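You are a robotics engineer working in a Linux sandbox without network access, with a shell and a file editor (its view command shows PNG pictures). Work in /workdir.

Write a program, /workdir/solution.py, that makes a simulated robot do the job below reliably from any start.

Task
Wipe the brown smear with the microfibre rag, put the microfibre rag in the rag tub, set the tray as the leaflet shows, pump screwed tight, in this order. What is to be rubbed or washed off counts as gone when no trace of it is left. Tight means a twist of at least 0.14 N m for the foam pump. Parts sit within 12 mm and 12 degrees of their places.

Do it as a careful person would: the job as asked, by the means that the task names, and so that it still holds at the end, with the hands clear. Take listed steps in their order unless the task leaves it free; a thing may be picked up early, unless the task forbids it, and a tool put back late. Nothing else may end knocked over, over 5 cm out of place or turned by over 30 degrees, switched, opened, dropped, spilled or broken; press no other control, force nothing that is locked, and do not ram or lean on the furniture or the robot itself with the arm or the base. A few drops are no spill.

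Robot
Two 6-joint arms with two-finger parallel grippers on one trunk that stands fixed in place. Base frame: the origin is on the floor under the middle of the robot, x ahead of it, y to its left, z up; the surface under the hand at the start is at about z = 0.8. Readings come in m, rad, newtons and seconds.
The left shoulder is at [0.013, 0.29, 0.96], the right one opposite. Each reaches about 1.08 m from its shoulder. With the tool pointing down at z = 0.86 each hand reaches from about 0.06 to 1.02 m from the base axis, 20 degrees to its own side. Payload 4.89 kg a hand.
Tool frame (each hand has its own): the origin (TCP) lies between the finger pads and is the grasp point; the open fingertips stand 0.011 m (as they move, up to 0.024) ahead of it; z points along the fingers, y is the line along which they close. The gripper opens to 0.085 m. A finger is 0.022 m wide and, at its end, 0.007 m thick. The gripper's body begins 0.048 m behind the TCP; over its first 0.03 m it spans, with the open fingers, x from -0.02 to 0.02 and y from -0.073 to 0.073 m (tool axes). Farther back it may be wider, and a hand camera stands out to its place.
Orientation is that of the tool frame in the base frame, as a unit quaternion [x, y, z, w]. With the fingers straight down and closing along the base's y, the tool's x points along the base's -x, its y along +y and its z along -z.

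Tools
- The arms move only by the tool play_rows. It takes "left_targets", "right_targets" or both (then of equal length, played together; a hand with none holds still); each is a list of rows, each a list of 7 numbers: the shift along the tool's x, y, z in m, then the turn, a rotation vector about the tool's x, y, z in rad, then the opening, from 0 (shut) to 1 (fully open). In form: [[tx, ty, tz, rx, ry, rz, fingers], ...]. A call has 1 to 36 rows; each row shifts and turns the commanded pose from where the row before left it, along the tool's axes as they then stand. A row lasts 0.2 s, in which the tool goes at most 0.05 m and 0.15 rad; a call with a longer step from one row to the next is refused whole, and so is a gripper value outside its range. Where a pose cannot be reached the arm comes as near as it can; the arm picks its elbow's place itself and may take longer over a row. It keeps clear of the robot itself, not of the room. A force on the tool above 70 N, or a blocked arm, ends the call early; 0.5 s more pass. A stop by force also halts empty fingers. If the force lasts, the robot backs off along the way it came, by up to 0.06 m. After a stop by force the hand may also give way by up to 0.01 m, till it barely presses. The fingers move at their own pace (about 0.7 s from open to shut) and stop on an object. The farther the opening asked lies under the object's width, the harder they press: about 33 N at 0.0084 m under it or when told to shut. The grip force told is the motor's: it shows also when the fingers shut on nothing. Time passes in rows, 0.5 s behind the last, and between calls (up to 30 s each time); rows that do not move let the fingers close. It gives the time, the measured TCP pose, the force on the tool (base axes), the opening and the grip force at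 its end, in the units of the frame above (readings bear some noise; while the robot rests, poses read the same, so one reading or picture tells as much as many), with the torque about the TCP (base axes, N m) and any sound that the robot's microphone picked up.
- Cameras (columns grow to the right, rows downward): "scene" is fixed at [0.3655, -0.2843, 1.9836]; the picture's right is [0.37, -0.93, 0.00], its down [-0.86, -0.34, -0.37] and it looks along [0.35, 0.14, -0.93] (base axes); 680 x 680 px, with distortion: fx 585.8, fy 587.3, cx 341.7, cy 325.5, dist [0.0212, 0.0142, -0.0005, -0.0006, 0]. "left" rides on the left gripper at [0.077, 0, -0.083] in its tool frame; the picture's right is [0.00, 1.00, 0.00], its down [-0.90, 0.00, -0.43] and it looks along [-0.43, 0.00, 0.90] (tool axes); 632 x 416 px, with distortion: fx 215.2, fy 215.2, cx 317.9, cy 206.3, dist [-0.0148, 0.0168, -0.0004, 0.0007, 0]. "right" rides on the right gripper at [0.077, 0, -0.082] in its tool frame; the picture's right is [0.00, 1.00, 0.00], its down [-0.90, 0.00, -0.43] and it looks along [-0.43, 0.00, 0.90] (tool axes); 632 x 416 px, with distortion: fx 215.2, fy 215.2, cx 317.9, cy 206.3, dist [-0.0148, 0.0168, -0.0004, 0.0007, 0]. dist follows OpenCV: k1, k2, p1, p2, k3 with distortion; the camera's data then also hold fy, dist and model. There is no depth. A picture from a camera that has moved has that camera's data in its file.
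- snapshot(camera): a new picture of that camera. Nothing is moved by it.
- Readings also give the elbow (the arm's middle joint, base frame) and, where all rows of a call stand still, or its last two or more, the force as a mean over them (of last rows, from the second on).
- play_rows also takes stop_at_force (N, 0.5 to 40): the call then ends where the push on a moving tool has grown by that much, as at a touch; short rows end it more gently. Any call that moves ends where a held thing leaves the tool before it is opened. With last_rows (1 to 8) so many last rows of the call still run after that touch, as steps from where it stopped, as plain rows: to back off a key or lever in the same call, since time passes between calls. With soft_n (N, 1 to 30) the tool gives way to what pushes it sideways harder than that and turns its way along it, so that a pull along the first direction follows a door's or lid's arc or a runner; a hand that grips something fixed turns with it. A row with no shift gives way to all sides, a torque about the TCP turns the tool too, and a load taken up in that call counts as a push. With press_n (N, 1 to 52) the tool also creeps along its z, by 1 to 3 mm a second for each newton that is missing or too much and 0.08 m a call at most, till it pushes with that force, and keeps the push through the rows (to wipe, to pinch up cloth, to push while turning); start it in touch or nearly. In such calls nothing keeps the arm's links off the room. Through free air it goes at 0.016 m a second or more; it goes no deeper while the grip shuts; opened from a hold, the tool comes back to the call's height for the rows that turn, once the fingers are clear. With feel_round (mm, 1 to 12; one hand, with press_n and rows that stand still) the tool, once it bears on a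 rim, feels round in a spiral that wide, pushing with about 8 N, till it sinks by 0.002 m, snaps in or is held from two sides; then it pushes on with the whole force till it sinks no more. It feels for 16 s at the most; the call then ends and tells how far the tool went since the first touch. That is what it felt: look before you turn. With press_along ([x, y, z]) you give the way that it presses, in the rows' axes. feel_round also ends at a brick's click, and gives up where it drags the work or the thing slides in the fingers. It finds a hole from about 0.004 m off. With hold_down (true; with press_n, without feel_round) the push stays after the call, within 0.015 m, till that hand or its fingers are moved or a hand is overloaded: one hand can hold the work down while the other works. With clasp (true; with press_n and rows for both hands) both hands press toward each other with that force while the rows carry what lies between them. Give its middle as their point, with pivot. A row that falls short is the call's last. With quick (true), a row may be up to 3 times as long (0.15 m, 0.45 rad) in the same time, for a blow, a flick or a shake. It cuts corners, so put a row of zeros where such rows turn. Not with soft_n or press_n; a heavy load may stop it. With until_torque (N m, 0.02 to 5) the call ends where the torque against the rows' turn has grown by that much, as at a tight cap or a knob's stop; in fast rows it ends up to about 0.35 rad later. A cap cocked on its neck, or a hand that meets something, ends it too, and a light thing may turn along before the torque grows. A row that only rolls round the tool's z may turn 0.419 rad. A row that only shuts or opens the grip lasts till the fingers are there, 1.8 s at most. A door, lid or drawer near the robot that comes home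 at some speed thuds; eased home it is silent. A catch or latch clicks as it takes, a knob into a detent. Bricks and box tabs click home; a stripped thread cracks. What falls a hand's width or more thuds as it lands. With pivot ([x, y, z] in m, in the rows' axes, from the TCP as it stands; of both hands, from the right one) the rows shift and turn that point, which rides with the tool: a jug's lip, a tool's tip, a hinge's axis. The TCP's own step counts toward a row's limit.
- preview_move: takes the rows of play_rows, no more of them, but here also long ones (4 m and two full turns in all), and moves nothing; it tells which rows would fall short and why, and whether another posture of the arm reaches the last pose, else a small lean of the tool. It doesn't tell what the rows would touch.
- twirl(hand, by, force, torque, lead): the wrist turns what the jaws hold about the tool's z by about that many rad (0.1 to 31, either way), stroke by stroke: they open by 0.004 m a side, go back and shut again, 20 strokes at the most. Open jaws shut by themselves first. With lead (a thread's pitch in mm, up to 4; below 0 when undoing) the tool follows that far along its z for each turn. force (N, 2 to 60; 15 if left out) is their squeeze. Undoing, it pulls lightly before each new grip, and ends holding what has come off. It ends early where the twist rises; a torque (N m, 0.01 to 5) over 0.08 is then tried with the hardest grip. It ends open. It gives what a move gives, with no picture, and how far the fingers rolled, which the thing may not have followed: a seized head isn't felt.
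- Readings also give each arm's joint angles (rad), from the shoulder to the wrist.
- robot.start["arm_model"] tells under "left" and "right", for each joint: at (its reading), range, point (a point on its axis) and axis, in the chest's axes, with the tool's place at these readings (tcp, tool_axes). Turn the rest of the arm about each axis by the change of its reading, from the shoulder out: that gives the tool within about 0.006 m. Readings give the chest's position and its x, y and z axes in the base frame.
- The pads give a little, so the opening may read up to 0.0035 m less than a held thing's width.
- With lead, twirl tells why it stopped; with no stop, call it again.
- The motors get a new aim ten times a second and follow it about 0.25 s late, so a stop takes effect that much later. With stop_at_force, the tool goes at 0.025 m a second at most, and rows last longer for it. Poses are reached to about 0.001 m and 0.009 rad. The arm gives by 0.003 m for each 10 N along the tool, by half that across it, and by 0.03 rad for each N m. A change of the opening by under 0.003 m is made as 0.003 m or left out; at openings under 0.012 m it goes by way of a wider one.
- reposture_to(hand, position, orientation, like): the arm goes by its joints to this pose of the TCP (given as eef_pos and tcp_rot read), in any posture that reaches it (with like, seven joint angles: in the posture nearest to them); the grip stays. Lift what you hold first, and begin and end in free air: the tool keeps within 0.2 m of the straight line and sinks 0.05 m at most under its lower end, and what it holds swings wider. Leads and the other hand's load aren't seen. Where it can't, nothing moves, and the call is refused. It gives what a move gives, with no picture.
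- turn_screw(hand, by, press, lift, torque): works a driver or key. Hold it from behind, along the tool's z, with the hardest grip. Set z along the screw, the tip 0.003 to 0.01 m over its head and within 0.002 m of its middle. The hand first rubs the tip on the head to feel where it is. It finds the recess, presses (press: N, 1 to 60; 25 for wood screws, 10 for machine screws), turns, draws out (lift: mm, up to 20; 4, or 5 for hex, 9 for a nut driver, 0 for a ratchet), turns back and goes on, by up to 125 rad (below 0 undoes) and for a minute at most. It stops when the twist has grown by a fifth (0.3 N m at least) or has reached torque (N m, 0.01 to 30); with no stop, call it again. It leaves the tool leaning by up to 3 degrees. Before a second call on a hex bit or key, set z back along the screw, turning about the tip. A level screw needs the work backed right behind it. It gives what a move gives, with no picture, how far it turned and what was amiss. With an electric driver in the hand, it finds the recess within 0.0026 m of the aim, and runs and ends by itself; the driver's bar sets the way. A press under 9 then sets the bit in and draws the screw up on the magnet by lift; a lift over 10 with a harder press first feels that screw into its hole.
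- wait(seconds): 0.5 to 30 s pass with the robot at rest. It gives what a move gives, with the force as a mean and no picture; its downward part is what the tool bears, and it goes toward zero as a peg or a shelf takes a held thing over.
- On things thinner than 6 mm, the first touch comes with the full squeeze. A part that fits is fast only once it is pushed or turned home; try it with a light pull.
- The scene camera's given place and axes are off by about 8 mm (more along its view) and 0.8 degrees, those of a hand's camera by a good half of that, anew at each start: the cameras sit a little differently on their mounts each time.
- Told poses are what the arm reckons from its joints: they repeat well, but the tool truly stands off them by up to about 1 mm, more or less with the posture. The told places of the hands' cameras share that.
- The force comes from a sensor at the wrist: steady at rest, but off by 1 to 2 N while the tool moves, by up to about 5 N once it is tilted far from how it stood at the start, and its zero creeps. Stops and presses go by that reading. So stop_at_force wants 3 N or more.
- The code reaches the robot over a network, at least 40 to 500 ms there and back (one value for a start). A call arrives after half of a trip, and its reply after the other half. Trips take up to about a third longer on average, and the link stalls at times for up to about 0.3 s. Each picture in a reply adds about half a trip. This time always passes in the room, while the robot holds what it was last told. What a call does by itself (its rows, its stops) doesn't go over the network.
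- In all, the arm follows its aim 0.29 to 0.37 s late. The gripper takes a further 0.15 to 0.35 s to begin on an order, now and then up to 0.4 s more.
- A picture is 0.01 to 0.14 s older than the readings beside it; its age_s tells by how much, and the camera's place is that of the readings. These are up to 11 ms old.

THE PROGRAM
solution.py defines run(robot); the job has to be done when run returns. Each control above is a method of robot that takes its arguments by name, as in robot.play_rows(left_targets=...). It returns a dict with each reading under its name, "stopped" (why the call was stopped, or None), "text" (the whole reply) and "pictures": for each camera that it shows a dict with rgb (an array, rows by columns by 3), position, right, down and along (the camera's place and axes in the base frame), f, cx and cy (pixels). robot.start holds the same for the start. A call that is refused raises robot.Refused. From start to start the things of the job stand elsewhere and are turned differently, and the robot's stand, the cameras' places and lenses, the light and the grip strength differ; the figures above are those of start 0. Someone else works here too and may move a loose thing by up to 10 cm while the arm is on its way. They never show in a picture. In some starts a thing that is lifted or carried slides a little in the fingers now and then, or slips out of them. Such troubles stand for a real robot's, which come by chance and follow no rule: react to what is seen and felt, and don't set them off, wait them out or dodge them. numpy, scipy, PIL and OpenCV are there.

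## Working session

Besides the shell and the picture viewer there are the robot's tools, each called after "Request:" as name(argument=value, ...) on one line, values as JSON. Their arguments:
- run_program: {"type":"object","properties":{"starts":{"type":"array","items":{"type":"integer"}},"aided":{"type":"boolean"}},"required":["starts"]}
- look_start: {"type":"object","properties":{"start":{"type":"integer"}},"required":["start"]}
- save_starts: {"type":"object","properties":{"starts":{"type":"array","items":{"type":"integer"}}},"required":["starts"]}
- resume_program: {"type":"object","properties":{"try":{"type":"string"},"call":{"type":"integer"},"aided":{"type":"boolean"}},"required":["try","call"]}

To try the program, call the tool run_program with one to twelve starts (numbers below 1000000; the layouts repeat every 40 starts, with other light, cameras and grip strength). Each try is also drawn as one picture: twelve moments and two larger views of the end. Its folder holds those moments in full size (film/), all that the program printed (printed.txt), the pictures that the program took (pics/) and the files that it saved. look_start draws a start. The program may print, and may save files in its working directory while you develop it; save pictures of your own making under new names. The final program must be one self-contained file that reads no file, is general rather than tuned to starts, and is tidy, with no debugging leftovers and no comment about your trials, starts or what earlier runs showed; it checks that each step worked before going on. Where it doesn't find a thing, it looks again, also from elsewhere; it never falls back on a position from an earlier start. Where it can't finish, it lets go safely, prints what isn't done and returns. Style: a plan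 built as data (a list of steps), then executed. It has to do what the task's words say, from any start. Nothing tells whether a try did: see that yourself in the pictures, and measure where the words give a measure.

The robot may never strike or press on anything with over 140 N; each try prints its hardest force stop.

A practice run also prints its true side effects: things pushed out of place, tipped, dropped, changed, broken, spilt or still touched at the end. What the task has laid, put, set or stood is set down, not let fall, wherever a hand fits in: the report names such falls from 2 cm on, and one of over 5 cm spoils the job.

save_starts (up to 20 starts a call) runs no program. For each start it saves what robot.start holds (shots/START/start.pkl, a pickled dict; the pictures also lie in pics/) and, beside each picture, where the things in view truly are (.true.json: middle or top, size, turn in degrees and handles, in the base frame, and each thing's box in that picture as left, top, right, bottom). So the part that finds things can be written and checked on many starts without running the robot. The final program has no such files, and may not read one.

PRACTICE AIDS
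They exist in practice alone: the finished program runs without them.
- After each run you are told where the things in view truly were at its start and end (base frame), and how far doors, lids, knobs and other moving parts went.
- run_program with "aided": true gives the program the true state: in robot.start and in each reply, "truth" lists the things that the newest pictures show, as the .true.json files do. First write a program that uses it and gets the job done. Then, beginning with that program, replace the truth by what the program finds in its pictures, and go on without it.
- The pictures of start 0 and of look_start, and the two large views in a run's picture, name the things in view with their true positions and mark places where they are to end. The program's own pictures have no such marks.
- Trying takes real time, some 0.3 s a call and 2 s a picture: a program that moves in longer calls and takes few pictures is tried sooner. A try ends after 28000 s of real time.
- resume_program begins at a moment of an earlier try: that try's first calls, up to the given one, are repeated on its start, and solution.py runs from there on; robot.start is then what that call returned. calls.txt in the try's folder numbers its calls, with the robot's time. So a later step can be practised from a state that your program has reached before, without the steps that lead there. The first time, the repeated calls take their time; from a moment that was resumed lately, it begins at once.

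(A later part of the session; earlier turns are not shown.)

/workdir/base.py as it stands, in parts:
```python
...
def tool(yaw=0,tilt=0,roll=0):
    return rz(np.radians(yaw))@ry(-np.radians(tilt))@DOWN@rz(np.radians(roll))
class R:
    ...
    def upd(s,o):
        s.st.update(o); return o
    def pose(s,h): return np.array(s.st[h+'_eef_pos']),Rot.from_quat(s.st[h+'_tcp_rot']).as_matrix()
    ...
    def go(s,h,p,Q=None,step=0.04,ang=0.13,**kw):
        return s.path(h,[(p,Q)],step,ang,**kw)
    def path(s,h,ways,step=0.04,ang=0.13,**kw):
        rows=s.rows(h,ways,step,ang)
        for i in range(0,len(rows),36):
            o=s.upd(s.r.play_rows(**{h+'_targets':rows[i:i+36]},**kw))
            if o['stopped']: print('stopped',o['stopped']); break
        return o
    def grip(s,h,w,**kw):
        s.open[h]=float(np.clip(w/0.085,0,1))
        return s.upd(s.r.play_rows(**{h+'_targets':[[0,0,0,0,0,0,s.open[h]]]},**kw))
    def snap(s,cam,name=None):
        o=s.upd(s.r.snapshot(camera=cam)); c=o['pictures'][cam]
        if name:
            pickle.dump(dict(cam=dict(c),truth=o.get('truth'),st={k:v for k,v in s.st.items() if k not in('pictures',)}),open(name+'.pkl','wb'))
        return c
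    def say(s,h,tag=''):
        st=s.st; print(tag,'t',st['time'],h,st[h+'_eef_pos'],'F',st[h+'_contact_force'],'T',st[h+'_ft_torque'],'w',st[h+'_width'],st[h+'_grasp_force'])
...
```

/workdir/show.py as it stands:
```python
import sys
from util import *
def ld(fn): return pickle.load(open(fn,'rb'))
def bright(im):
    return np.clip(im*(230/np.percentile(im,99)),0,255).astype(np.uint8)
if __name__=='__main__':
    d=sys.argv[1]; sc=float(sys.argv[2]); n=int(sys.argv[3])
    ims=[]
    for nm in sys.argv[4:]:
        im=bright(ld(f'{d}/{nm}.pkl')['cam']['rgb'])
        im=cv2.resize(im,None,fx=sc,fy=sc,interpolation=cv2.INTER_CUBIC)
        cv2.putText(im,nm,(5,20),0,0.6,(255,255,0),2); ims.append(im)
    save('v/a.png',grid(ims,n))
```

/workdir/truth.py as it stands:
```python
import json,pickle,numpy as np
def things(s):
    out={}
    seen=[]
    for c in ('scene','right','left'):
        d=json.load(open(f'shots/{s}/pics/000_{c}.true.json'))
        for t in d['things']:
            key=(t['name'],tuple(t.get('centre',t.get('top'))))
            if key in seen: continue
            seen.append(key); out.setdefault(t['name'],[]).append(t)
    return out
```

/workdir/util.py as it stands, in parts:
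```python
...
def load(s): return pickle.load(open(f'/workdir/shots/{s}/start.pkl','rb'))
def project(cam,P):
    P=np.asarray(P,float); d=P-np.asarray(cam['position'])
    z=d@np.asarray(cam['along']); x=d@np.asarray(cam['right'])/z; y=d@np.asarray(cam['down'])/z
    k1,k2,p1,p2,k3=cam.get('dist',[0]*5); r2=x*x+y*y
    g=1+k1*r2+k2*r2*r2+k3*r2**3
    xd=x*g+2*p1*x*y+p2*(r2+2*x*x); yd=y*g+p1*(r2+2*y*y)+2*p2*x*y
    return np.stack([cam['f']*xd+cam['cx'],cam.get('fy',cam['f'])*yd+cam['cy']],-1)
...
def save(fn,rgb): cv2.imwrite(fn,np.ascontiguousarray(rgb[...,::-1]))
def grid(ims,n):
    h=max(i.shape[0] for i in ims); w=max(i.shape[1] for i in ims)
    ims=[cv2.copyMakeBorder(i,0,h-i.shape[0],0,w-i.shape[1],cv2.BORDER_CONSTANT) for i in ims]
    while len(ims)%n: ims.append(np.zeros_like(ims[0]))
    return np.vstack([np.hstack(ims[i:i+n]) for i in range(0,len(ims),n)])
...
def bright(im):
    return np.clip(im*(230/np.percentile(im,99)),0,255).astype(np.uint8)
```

View /workdir/v/a.png

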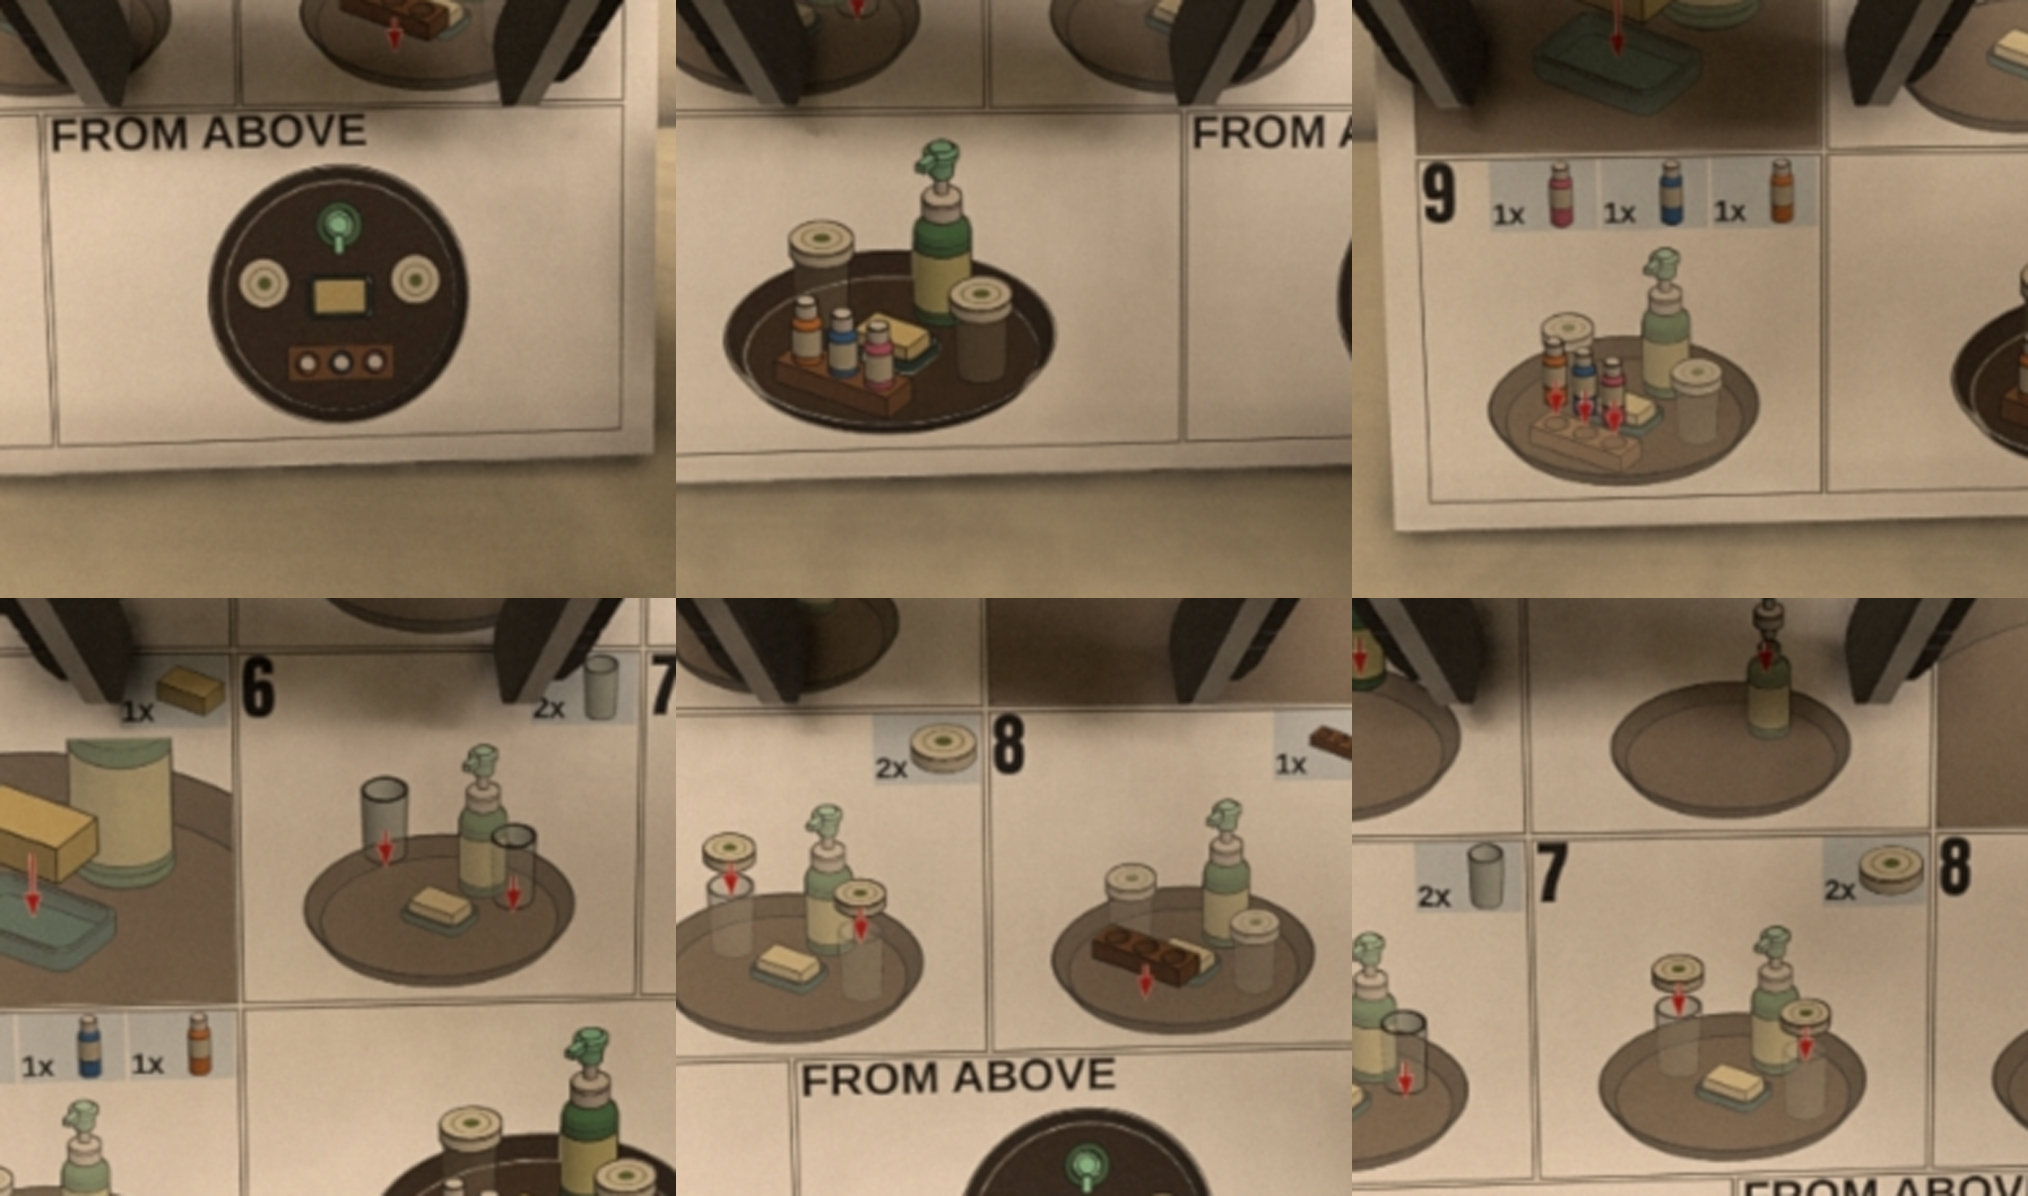

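View /workdir/v/b.png

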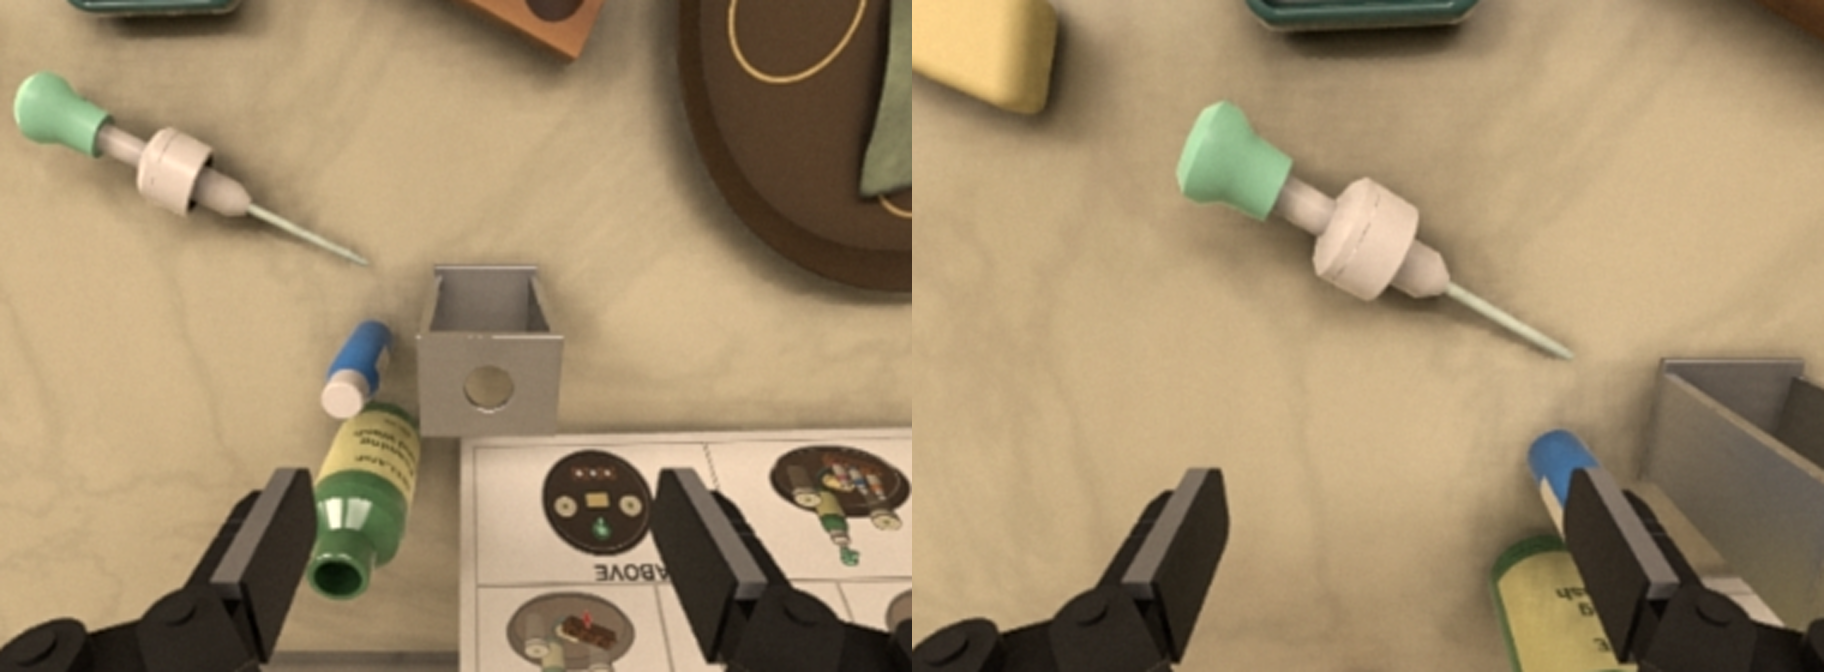

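```bash
cd /workdir; python3 -c "
from util import *
from truth import things
ims=[]
for k in [2,12,17,21,22,26,27,39,32,16]:
    d=load(k); p=things(k)['foam pump'][0]['centre']
    for cn in ('scene','right'):
        c=d['pictures'][cn]; uv=project(c,np.array(p)+[0,0,0.01]); dist=np.linalg.norm(c['position']-p); h=0.13*c['f']/dist
        M=np.array([[2*h/330,0,uv[0]-h],[0,2*h/330,uv[1]-h]])
        im=cv2.warpAffine(bright(c['rgb']),M,(330,330),flags=cv2.INTER_CUBIC|cv2.WARP_INVERSE_MAP)
        cv2.putText(im,str(k),(5,20),0,0.7,(255,255,0),2); ims.append(im)
save('v/a.png',grid(ims,6))
ims=[]
up=np.array([np.sin(0.58),0,np.cos(0.58)])
for k in range(40):
    d=load(k); sm=things(k)['brown smear'][0]['centre']; ox,oy=sm[0]-0.678,sm[1]-0.135
    c=d['pictures']['scene']
    A,B=np.meshgrid(np.arange(0.12,-0.03,-0.001),np.arange(-0.08,-0.28,-0.001),indexing='ij')
    P=np.array([0.97+ox,oy,0.8])+A[...,None]*up+B[...,None]*np.array([0,1,0])
    uv=project(c,P).astype(np.float32); im=bright(cv2.remap(c['rgb'],uv[...,0],uv[...,1],cv2.INTER_CUBIC))
    h=cv2.cvtColor(im,cv2.COLOR_RGB2HSV).astype(float); h[...,1]*=1.3; im=cv2.cvtColor(np.clip(h,0,255).astype(np.uint8),cv2.COLOR_HSV2RGB)
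    im=(255*(im/255.)**0.7).astype(np.uint8)
    ims.append(im)
save('v/b.png',grid(ims,10))
"
```

```text
(no output)
```

View /workdir/v/a.png

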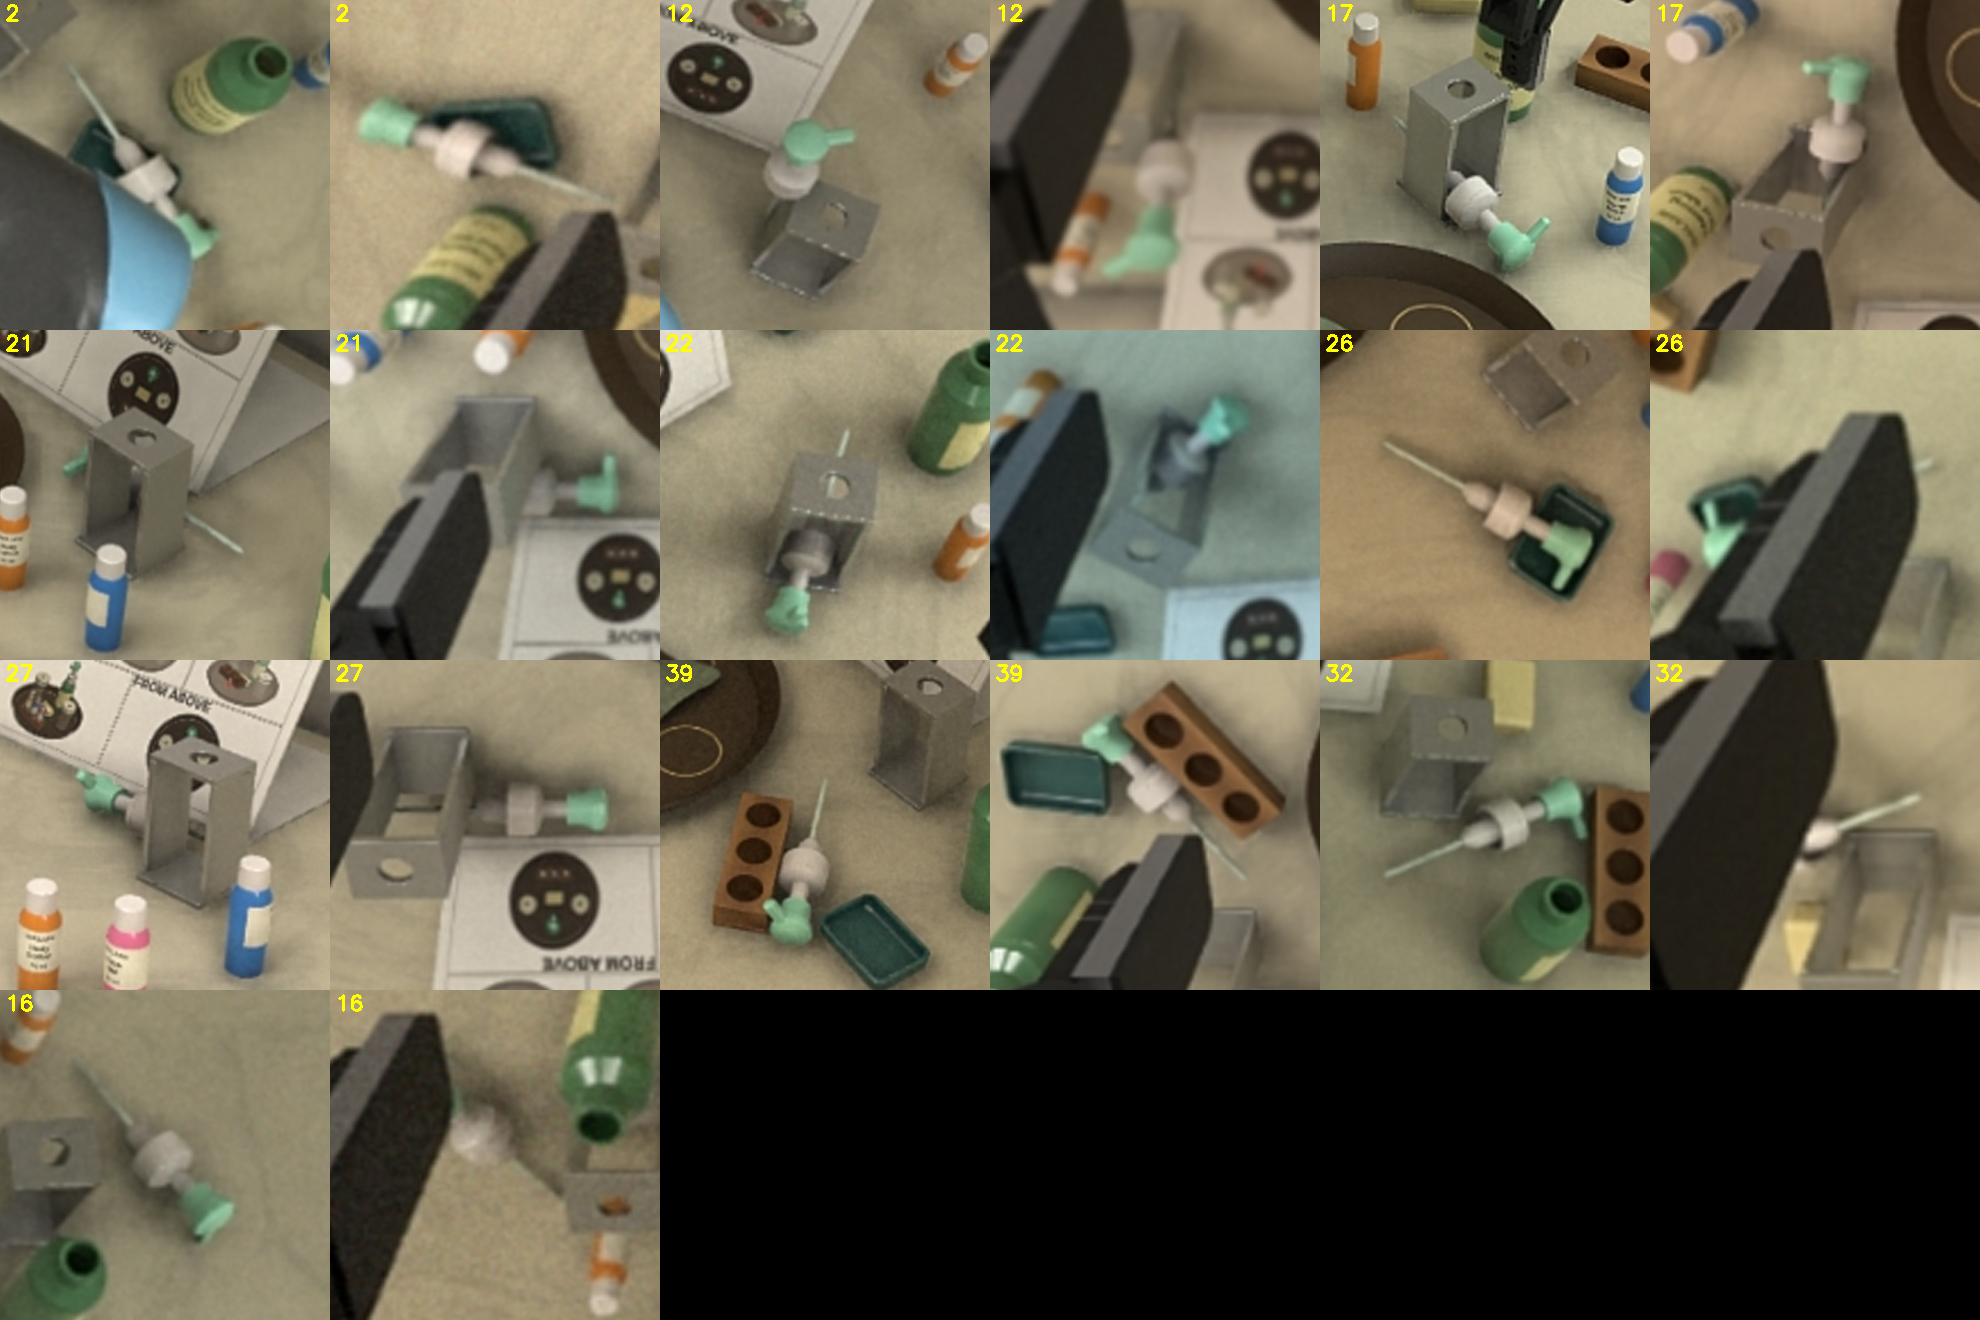

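View /workdir/v/b.png

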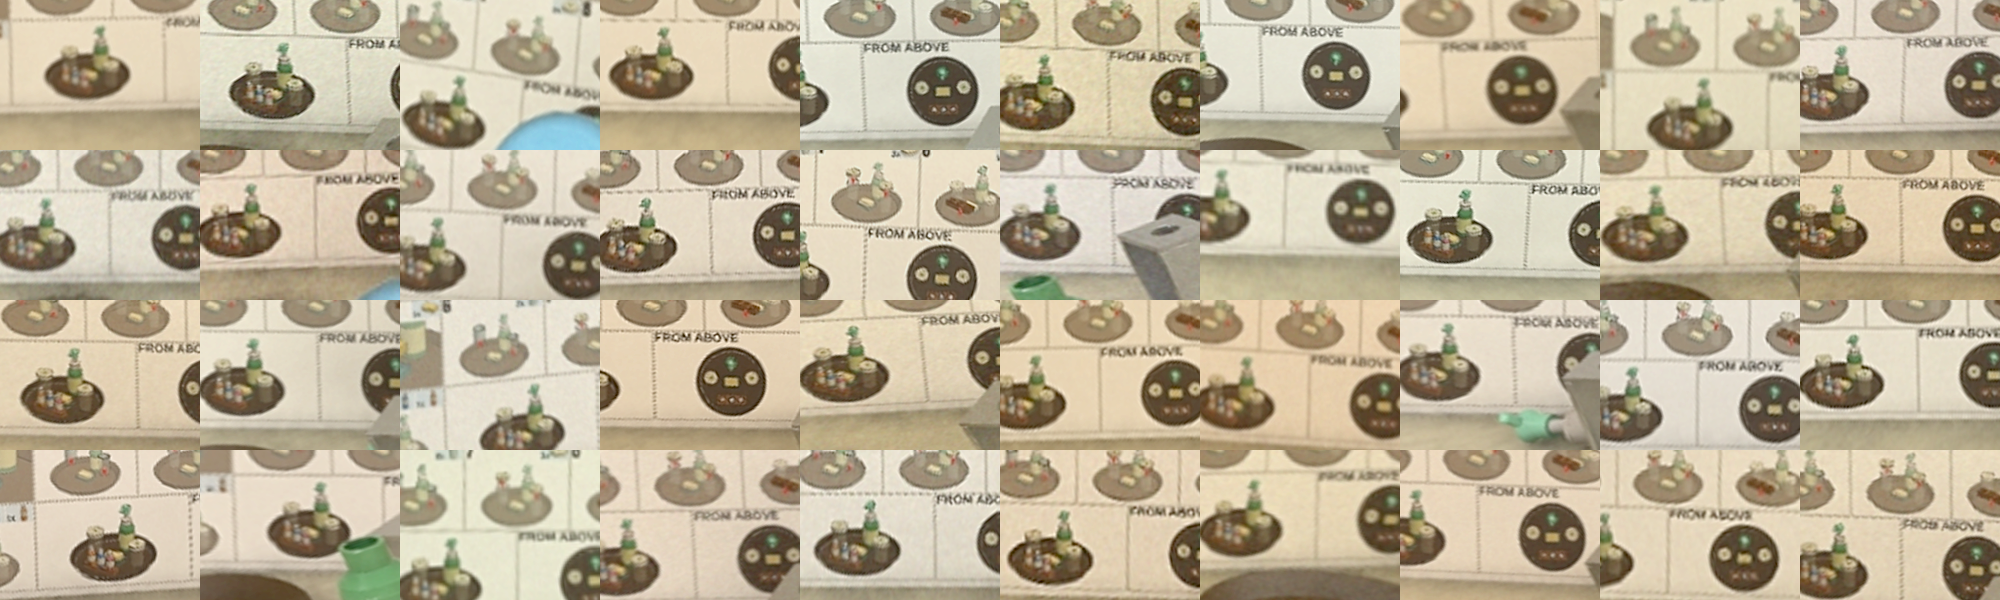

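```bash
cd /workdir
cat > kin.py <<'E'
import numpy as np
from scipy.spatial.transform import Rotation as Rot
DOWN=np.diag([-1.,1,-1]); UP=np.array([0,0,1.])
def rz(a): return Rot.from_rotvec([0,0,a]).as_matrix()
def ry(a): return Rot.from_rotvec([0,a,0]).as_matrix()
def rx(a): return Rot.from_rotvec([a,0,0]).as_matrix()
SIDE={'left':-1,'right':1}
def ik(h,p,R):
    s=SIDE[h]; w=p-0.2421*R[:,2]-np.array([0.06,-s*0.42,0.96]); rr=np.hypot(w[0],w[1])
    if rr<0.2: return None
    a=np.arctan2(w[1],w[0])-s*np.arcsin(0.134/rr)
    M=rz(-a)@R@DOWN
    phi=np.arcsin(-M[1,2]); psi=np.arctan2(M[0,2],M[2,2]); rho=-np.arctan2(M[1,0],M[1,1])
    x=np.sqrt(rr*rr-0.134**2)-0.1*np.cos(psi); z=w[2]+0.1*np.sin(psi)
    c=(x*x+z*z-0.425**2-0.392**2)/(2*0.425*0.392)
    if c>0.995: return None
    q3=np.arccos(c); q2=np.arctan2(x,z)-np.arctan2(0.392*np.sin(q3),0.425+0.392*c)
    return np.array([a,q2,q3,psi,phi,rho])
def fk(h,q):
    s=SIDE[h]; a,q2,q3,psi,phi,rho=q
    R=rz(a)@ry(psi)@rx(phi)@DOWN@rz(rho)
    w=np.array([0.425*np.sin(q2)+0.392*np.sin(q2+q3)+0.1*np.cos(psi),s*0.134,0.425*np.cos(q2)+0.392*np.cos(q2+q3)-0.1*np.sin(psi)])
    return np.array([0.06,-s*0.42,0.96])+rz(a)@w+0.2421*R[:,2],R
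E
cat >> base.py <<'E'
import sys; sys.path.insert(0,'/workdir')
from kin import ik,fk
def jgo(r,h,p,Q,**kw):
    q0=ik(h,*r.pose(h)); q1=ik(h,np.array(p,float),Q)
    n=int(np.ceil(max(np.linalg.norm(np.array(p)-r.pose(h)[0])/0.03,np.abs(q1-q0).max()/0.1)))+1
    return r.path(h,[fk(h,q0+(q1-q0)*(i+1)/n) for i in range(n)],0.049,0.149,**kw)
def tr(r,name,k=0): return [t for t in r.st['truth'] if t['name']==name][k]
def tail(o): print('   ',o['stopped'],[l for l in o['text'].split('\n') if not l.startswith(('left_','right_','chest','time','truth','left joints','right joints'))])
np.set_printoptions(precision=4,suppress=True,linewidth=160)
E
python3 -c "
from kin import *; from util import *
for s in (0,3,17):
  d=load(s)
  for h in SIDE:
    p=np.array(d[h+'_eef_pos']);R=Rot.from_quat(d[h+'_tcp_rot']).as_matrix(); q=ik(h,p,R); print(q.round(3),d[h+'_joint angles'],np.abs(fk(h,q)[0]-p).max())
q=np.array([.2,.3,1.2,-.4,.5,1.]); print(ik('left',*fk('left',q)))
"
cat base.py > solution.py; cat >> solution.py <<'E'
def run(robot):
    r=R(robot); t0=time.time()
    jgo(r,'right',[0.45,-0.5,1.15],tool())
    L='left'
    for src,dst in (([0.687,0.145],[0.45,0.25]),([0.793,0.135],[0.45,0.35])):
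        jgo(r,L,[*src,0.9],tool()); r.go(L,[*src,0.823]); r.say(L)
        r.grip(L,0.055); r.say(L,'cover'); r.go(L,[*src,0.86]); r.go(L,[*dst,0.86]); o=r.go(L,[*dst,0.815],stop_at_force=4); r.say(L); tail(o)
        r.grip(L,0.075); r.go(L,[*dst,0.9]); r.open[L]=1
    r.open[L]=0.7
    jgo(r,L,[0.696,-0.151,0.9],tool(0)); r.snap(L,'rag0')
    r.go(L,[0.696,-0.151,0.835]); o=r.go(L,[0.696,-0.151,0.80],stop_at_force=4); r.say(L,'touch'); tail(o)
    r.open[L]=0
    o=r.upd(robot.play_rows(left_targets=[[0,0,0,0,0,0,0.7]]*2+[[0,0,0,0,0,0,0]]*8,press_n=5)); r.say(L,'pinch'); tail(o); r.snap(L,'rag1')
    r.go(L,[0.696,-0.151,0.98]); r.say(L,'lift'); r.snap(L,'rag2'); r.snap('scene','rag2s'); print(tr(r,'microfibre rag'))
    r.go(L,[0.678,0.10,0.98]); r.go(L,[0.678,0.10,0.85]);o=r.go(L,[0.678,0.10,0.80],stop_at_force=4); r.say(L,'touch'); tail(o); r.snap(L,'rag3'); r.snap('scene','rag3s')
    z=r.pose(L)[0][2]
    o=r.path(L,[([0.678,y,z],None) for y in (0.22,0.06,0.22,0.06)],step=0.02,press_n=8); r.say(L,'wipe'); tail(o)
    r.snap('scene','rag4s')
    r.go(L,[0.678,0.06,0.98]); r.go(L,[0.5,0.06,0.98]); r.snap(L,'rag5'); r.snap('scene','rag5s'); print(tr(r,'brown smear'),tr(r,'microfibre rag'))
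    print(time.time()-t0)
E
```

```text
[-0.347 -0.049  1.5    0.    -0.    -0.347] [0.347, -0.049, 0.0, 1.501, 1.45, 1.571, 0.346] 5.551115123125783e-17
[ 0.045 -0.021  1.518  0.002  0.     0.047] [0.045, -0.021, 0.0, 1.518, 1.496, 1.571, 0.047] 0.0
[ 0.291  0.062  1.427  0.    -0.     0.293] [-0.29, 0.061, 0.0, 1.428, 1.489, 1.571, -0.291] 1.1102230246251565e-16
[ 4.000e-01  6.000e-03  1.526e+00 -2.000e-03 -1.000e-03  4.000e-01] [0.4, 0.005, 0.0, 1.527, 1.532, 1.571, 0.4] 5.551115123125783e-17
[ 0.04   0.236  1.39   0.    -0.002  0.04 ] [-0.04, 0.236, 0.0, 1.389, 1.625, 1.569, -0.04] 2.220446049250313e-16
[ 0.205  0.038  1.438  0.    -0.     0.205] [0.204, 0.038, 0.0, 1.438, 1.477, 1.571, 0.204] 5.551115123125783e-17
[ 0.2  0.3  1.2 -0.4  0.5  1. ]
```

Request:
run_program(starts=[0], aided=true)

```text
start 0: the program ran to its end; ended at 63 s after 37 calls; force stops 0; side effects: wt cloth is still touched; picture: runs/005_start0/film.png
truly, at the start (base frame, m): microfibre rag middle [0.696, -0.151, 0.807], its own corners [[0.589, -0.116, 0.805], [0.586, -0.128, 0.808], [0.782, -0.091, 0.807], [0.786, -0.089, 0.805]], 53% lying open; brown smear middle [0.678, 0.135, 0.8], turned -90.0 degrees; tub top [0.733, 0.368, 0.804], turned -75.0 degrees; guest tray middle [0.7, -0.151, 0.812], turned -89.0 degrees; foam wash bottle middle [0.959, -0.454, 0.862], turned -127.0 degrees; miniature block middle [0.699, -0.393, 0.812], turned -114.0 degrees; body lotion miniature middle [1.042, -0.546, 0.841], turned -170.0 degrees; mouth rinse miniature middle [0.891, -0.455, 0.841], turned 96.0 degrees; face gel miniature middle [0.521, -0.405, 0.841], turned 45.0 degrees; tooth glass middle [0.884, 0.131, 0.843], turned -58.0 degrees; glass cover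 middle [0.793, 0.135, 0.808], turned -66.0 degrees; tooth glass middle [0.99, 0.126, 0.843], turned 9.0 degrees; glass cover middle [0.687, 0.145, 0.808], turned -147.0 degrees; china dish middle [0.696, -0.541, 0.808], turned 92.0 degrees; guest soap middle [0.724, -0.677, 0.811], turned 68.0 degrees; foam pump middle [0.802, -0.525, 0.811], turned -30.0 degrees
truly, at the end (base frame, m): microfibre rag middle [0.503, 0.064, 0.937], its own corners [[0.483, 0.108, 0.897], [0.472, 0.104, 0.911], [0.54, 0.108, 0.903], [0.532, 0.11, 0.897]], 22% lying open; tub top [0.728, 0.377, 0.804], turned -80.0 degrees; guest tray middle [0.7, -0.151, 0.812], turned -89.0 degrees; foam wash bottle middle [0.959, -0.454, 0.862], turned -127.0 degrees; miniature block middle [0.699, -0.393, 0.812], turned -114.0 degrees; body lotion miniature middle [1.042, -0.546, 0.841], turned -170.0 degrees; mouth rinse miniature middle [0.891, -0.455, 0.841], turned 96.0 degrees; face gel miniature middle [0.521, -0.405, 0.841], turned 45.0 degrees; tooth glass middle [0.884, 0.131, 0.843], turned -58.0 degrees; glass cover middle [0.45, 0.35, 0.808], turned -66.0 degrees; tooth glass middle [0.99, 0.126, 0.843], turned 9.0 degrees; glass cover middle [0.451, 0.25, 0.808], turned -146.0 degrees; china dish middle [0.696, -0.541, 0.808], turned 92.0 degrees; guest soap middle [0.724, -0.677, 0.811], turned 68.0 degrees; foam pump middle [0.802, -0.525, 0.811], turned -30.0 degrees; rag tub middle [0.728, 0.377, 0.822], turned -80.0 degrees
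w's line, as far along as the tool got ["stopped in row 2 (left hand): the force on the tool changed by as much as was asked; the commanded pose now lies on the row's line, as far along as the tool got"]
stopped stopped in row 1 (left hand): the force on the tool changed by as much as was asked; the commanded pose now lies on the row's line, as far along as the tool got
touch t 39.4 left [0.6965, -0.1508, 0.8271] F [-0.5, 0.1, 1.7] T [0.03, -0.05, 0.01] w 0.0597 0.5
    stopped in row 1 (left hand): the force on the tool changed by as much as was asked; the commanded pose now lies on the row's line, as far along as the tool got ["stopped in row 1 (left hand): the force on the tool changed by as much as was asked; the commanded pose now lies on the row's line, as far along as the tool got"]
pinch t 43.9 left [0.6971, -0.1517, 0.8332] F [0.5, -1.5, 5.9] T [-0.01, -0.07, -0.04] w 0.0071 26.1
    None []
lift t 45.6 left [0.6955, -0.1498, 0.9768] F [-0.7, -0.3, -0.8] T [0.06, -0.12, -0.05] w 0.0068 25.9
{'name': 'microfibre rag', 'centre': [0.698, -0.149, 0.934], 'corners': [[0.764, -0.176, 0.9], [0.73, -0.109, 0.897], [0.658, -0.108, 0.887], [0.644, -0.199, 0.908]], 'top_z': 0.977, 'own_corners': [[0.658, -0.108, 0.887], [0.655, -0.114, 0.903], [0.73, -0.109, 0.897], [0.725, -0.11, 0.888]], 'lies_open': 0.22}
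stopped stopped in row 2 (left hand): the force on the tool changed by as much as was asked; the commanded pose now lies on the row's line, as far along as the tool got
touch t 51.4 left [0.6783, 0.0997, 0.8338] F [-0.3, 0.1, 2.4] T [0.04, -0.07, -0.04] w 0.0068 25.0
    stopped in row 2 (left hand): the force on the tool changed by as much as was asked; the commanded pose now lies on the row's line, as far along as the tool got ["stopped in row 2 (left hand): the force on the tool changed by as much as was asked; the commanded pose now lies on the row's line, as far along as the tool got"]
wipe t 58.7 left [0.6789, 0.0618, 0.8295] F [-0.6, 2.8, 8.6] T [0.04, -0.04, -0.02] w 0.0068 26.1
    None []
{'name': 'brown smear', 'centre': [0.678, 0.135, 0.8], 'size': [0.17, 0.105, 0.001], 'yaw': -90.0, 'tilt': 0, 'foot_top_z': [0.8, 0.801]} {'name': 'microfibre rag', 'centre': [0.502, 0.063, 0.937], 'corners': [[0.559, 0.031, 0.894], [0.555, 0.102, 0.913], [0.469, 0.101, 0.909], [0.437, 0.02, 0.913]], 'top_z': 0.979, 'own_corners': [[0.475, 0.106, 0.895], [0.469, 0.101, 0.909], [0.539, 0.112, 0.905], [0.53, 0.113, 0.899]], 'lies_open': 0.22}
101.24518489837646
```

```bash
cd /workdir; python3 show.py runs/005_start0 1 3 rag1 rag2 rag3 rag2s rag4s rag5s; head -c 1500 runs/005_start0/printed.txt | cut -c1-150
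```

```text
 t 7.3 left [0.6866, 0.1447, 0.8231] F [-0.2, -0.1, 0.5] T [0.03, -0.05, -0.02] w 0.0852 0.1
cover t 8.7 left [0.6867, 0.1448, 0.8229] F [-0.1, 0.0, 0.4] T [0.01, -0.02, -0.02] w 0.0568 4.4
stopped stopped in row 2 (left hand): the force on the tool changed by as much as was asked; the commanded pose now lies on the row's line, as far alo
 t 14.5 left [0.4506, 0.2498, 0.8206] F [-0.1, -0.1, 0.3] T [0.03, -0.03, 0.01] w 0.0568 4.4
    stopped in row 2 (left hand): the force on the tool changed by as much as was asked; the commanded pose now lies on the row's line, as far along a
 t 21.6 left [0.7928, 0.1355, 0.824] F [-0.7, -0.3, 0.6] T [0.04, -0.1, -0.02] w 0.0852 0.0
cover t 22.9 left [0.7929, 0.1356, 0.8236] F [-0.6, -0.1, 0.5] T [0.02, -0.11, -0.02] w 0.058 7.2
stopped stopped in row 2 (left hand): the force on the tool changed by as much as was asked; the commanded pose now lies on the row's line, as far alo
 t 29.3 left [0.4493, 0.3503, 0.8226] F [-0.2, -0.3, 0.3] T [0.06, -0.05, -0.02] w 0.058 7.2
    stopped in row 2 (left hand): the force on the tool changed by as much as was asked; the commanded pose now lies on the row's line, as far along a
```

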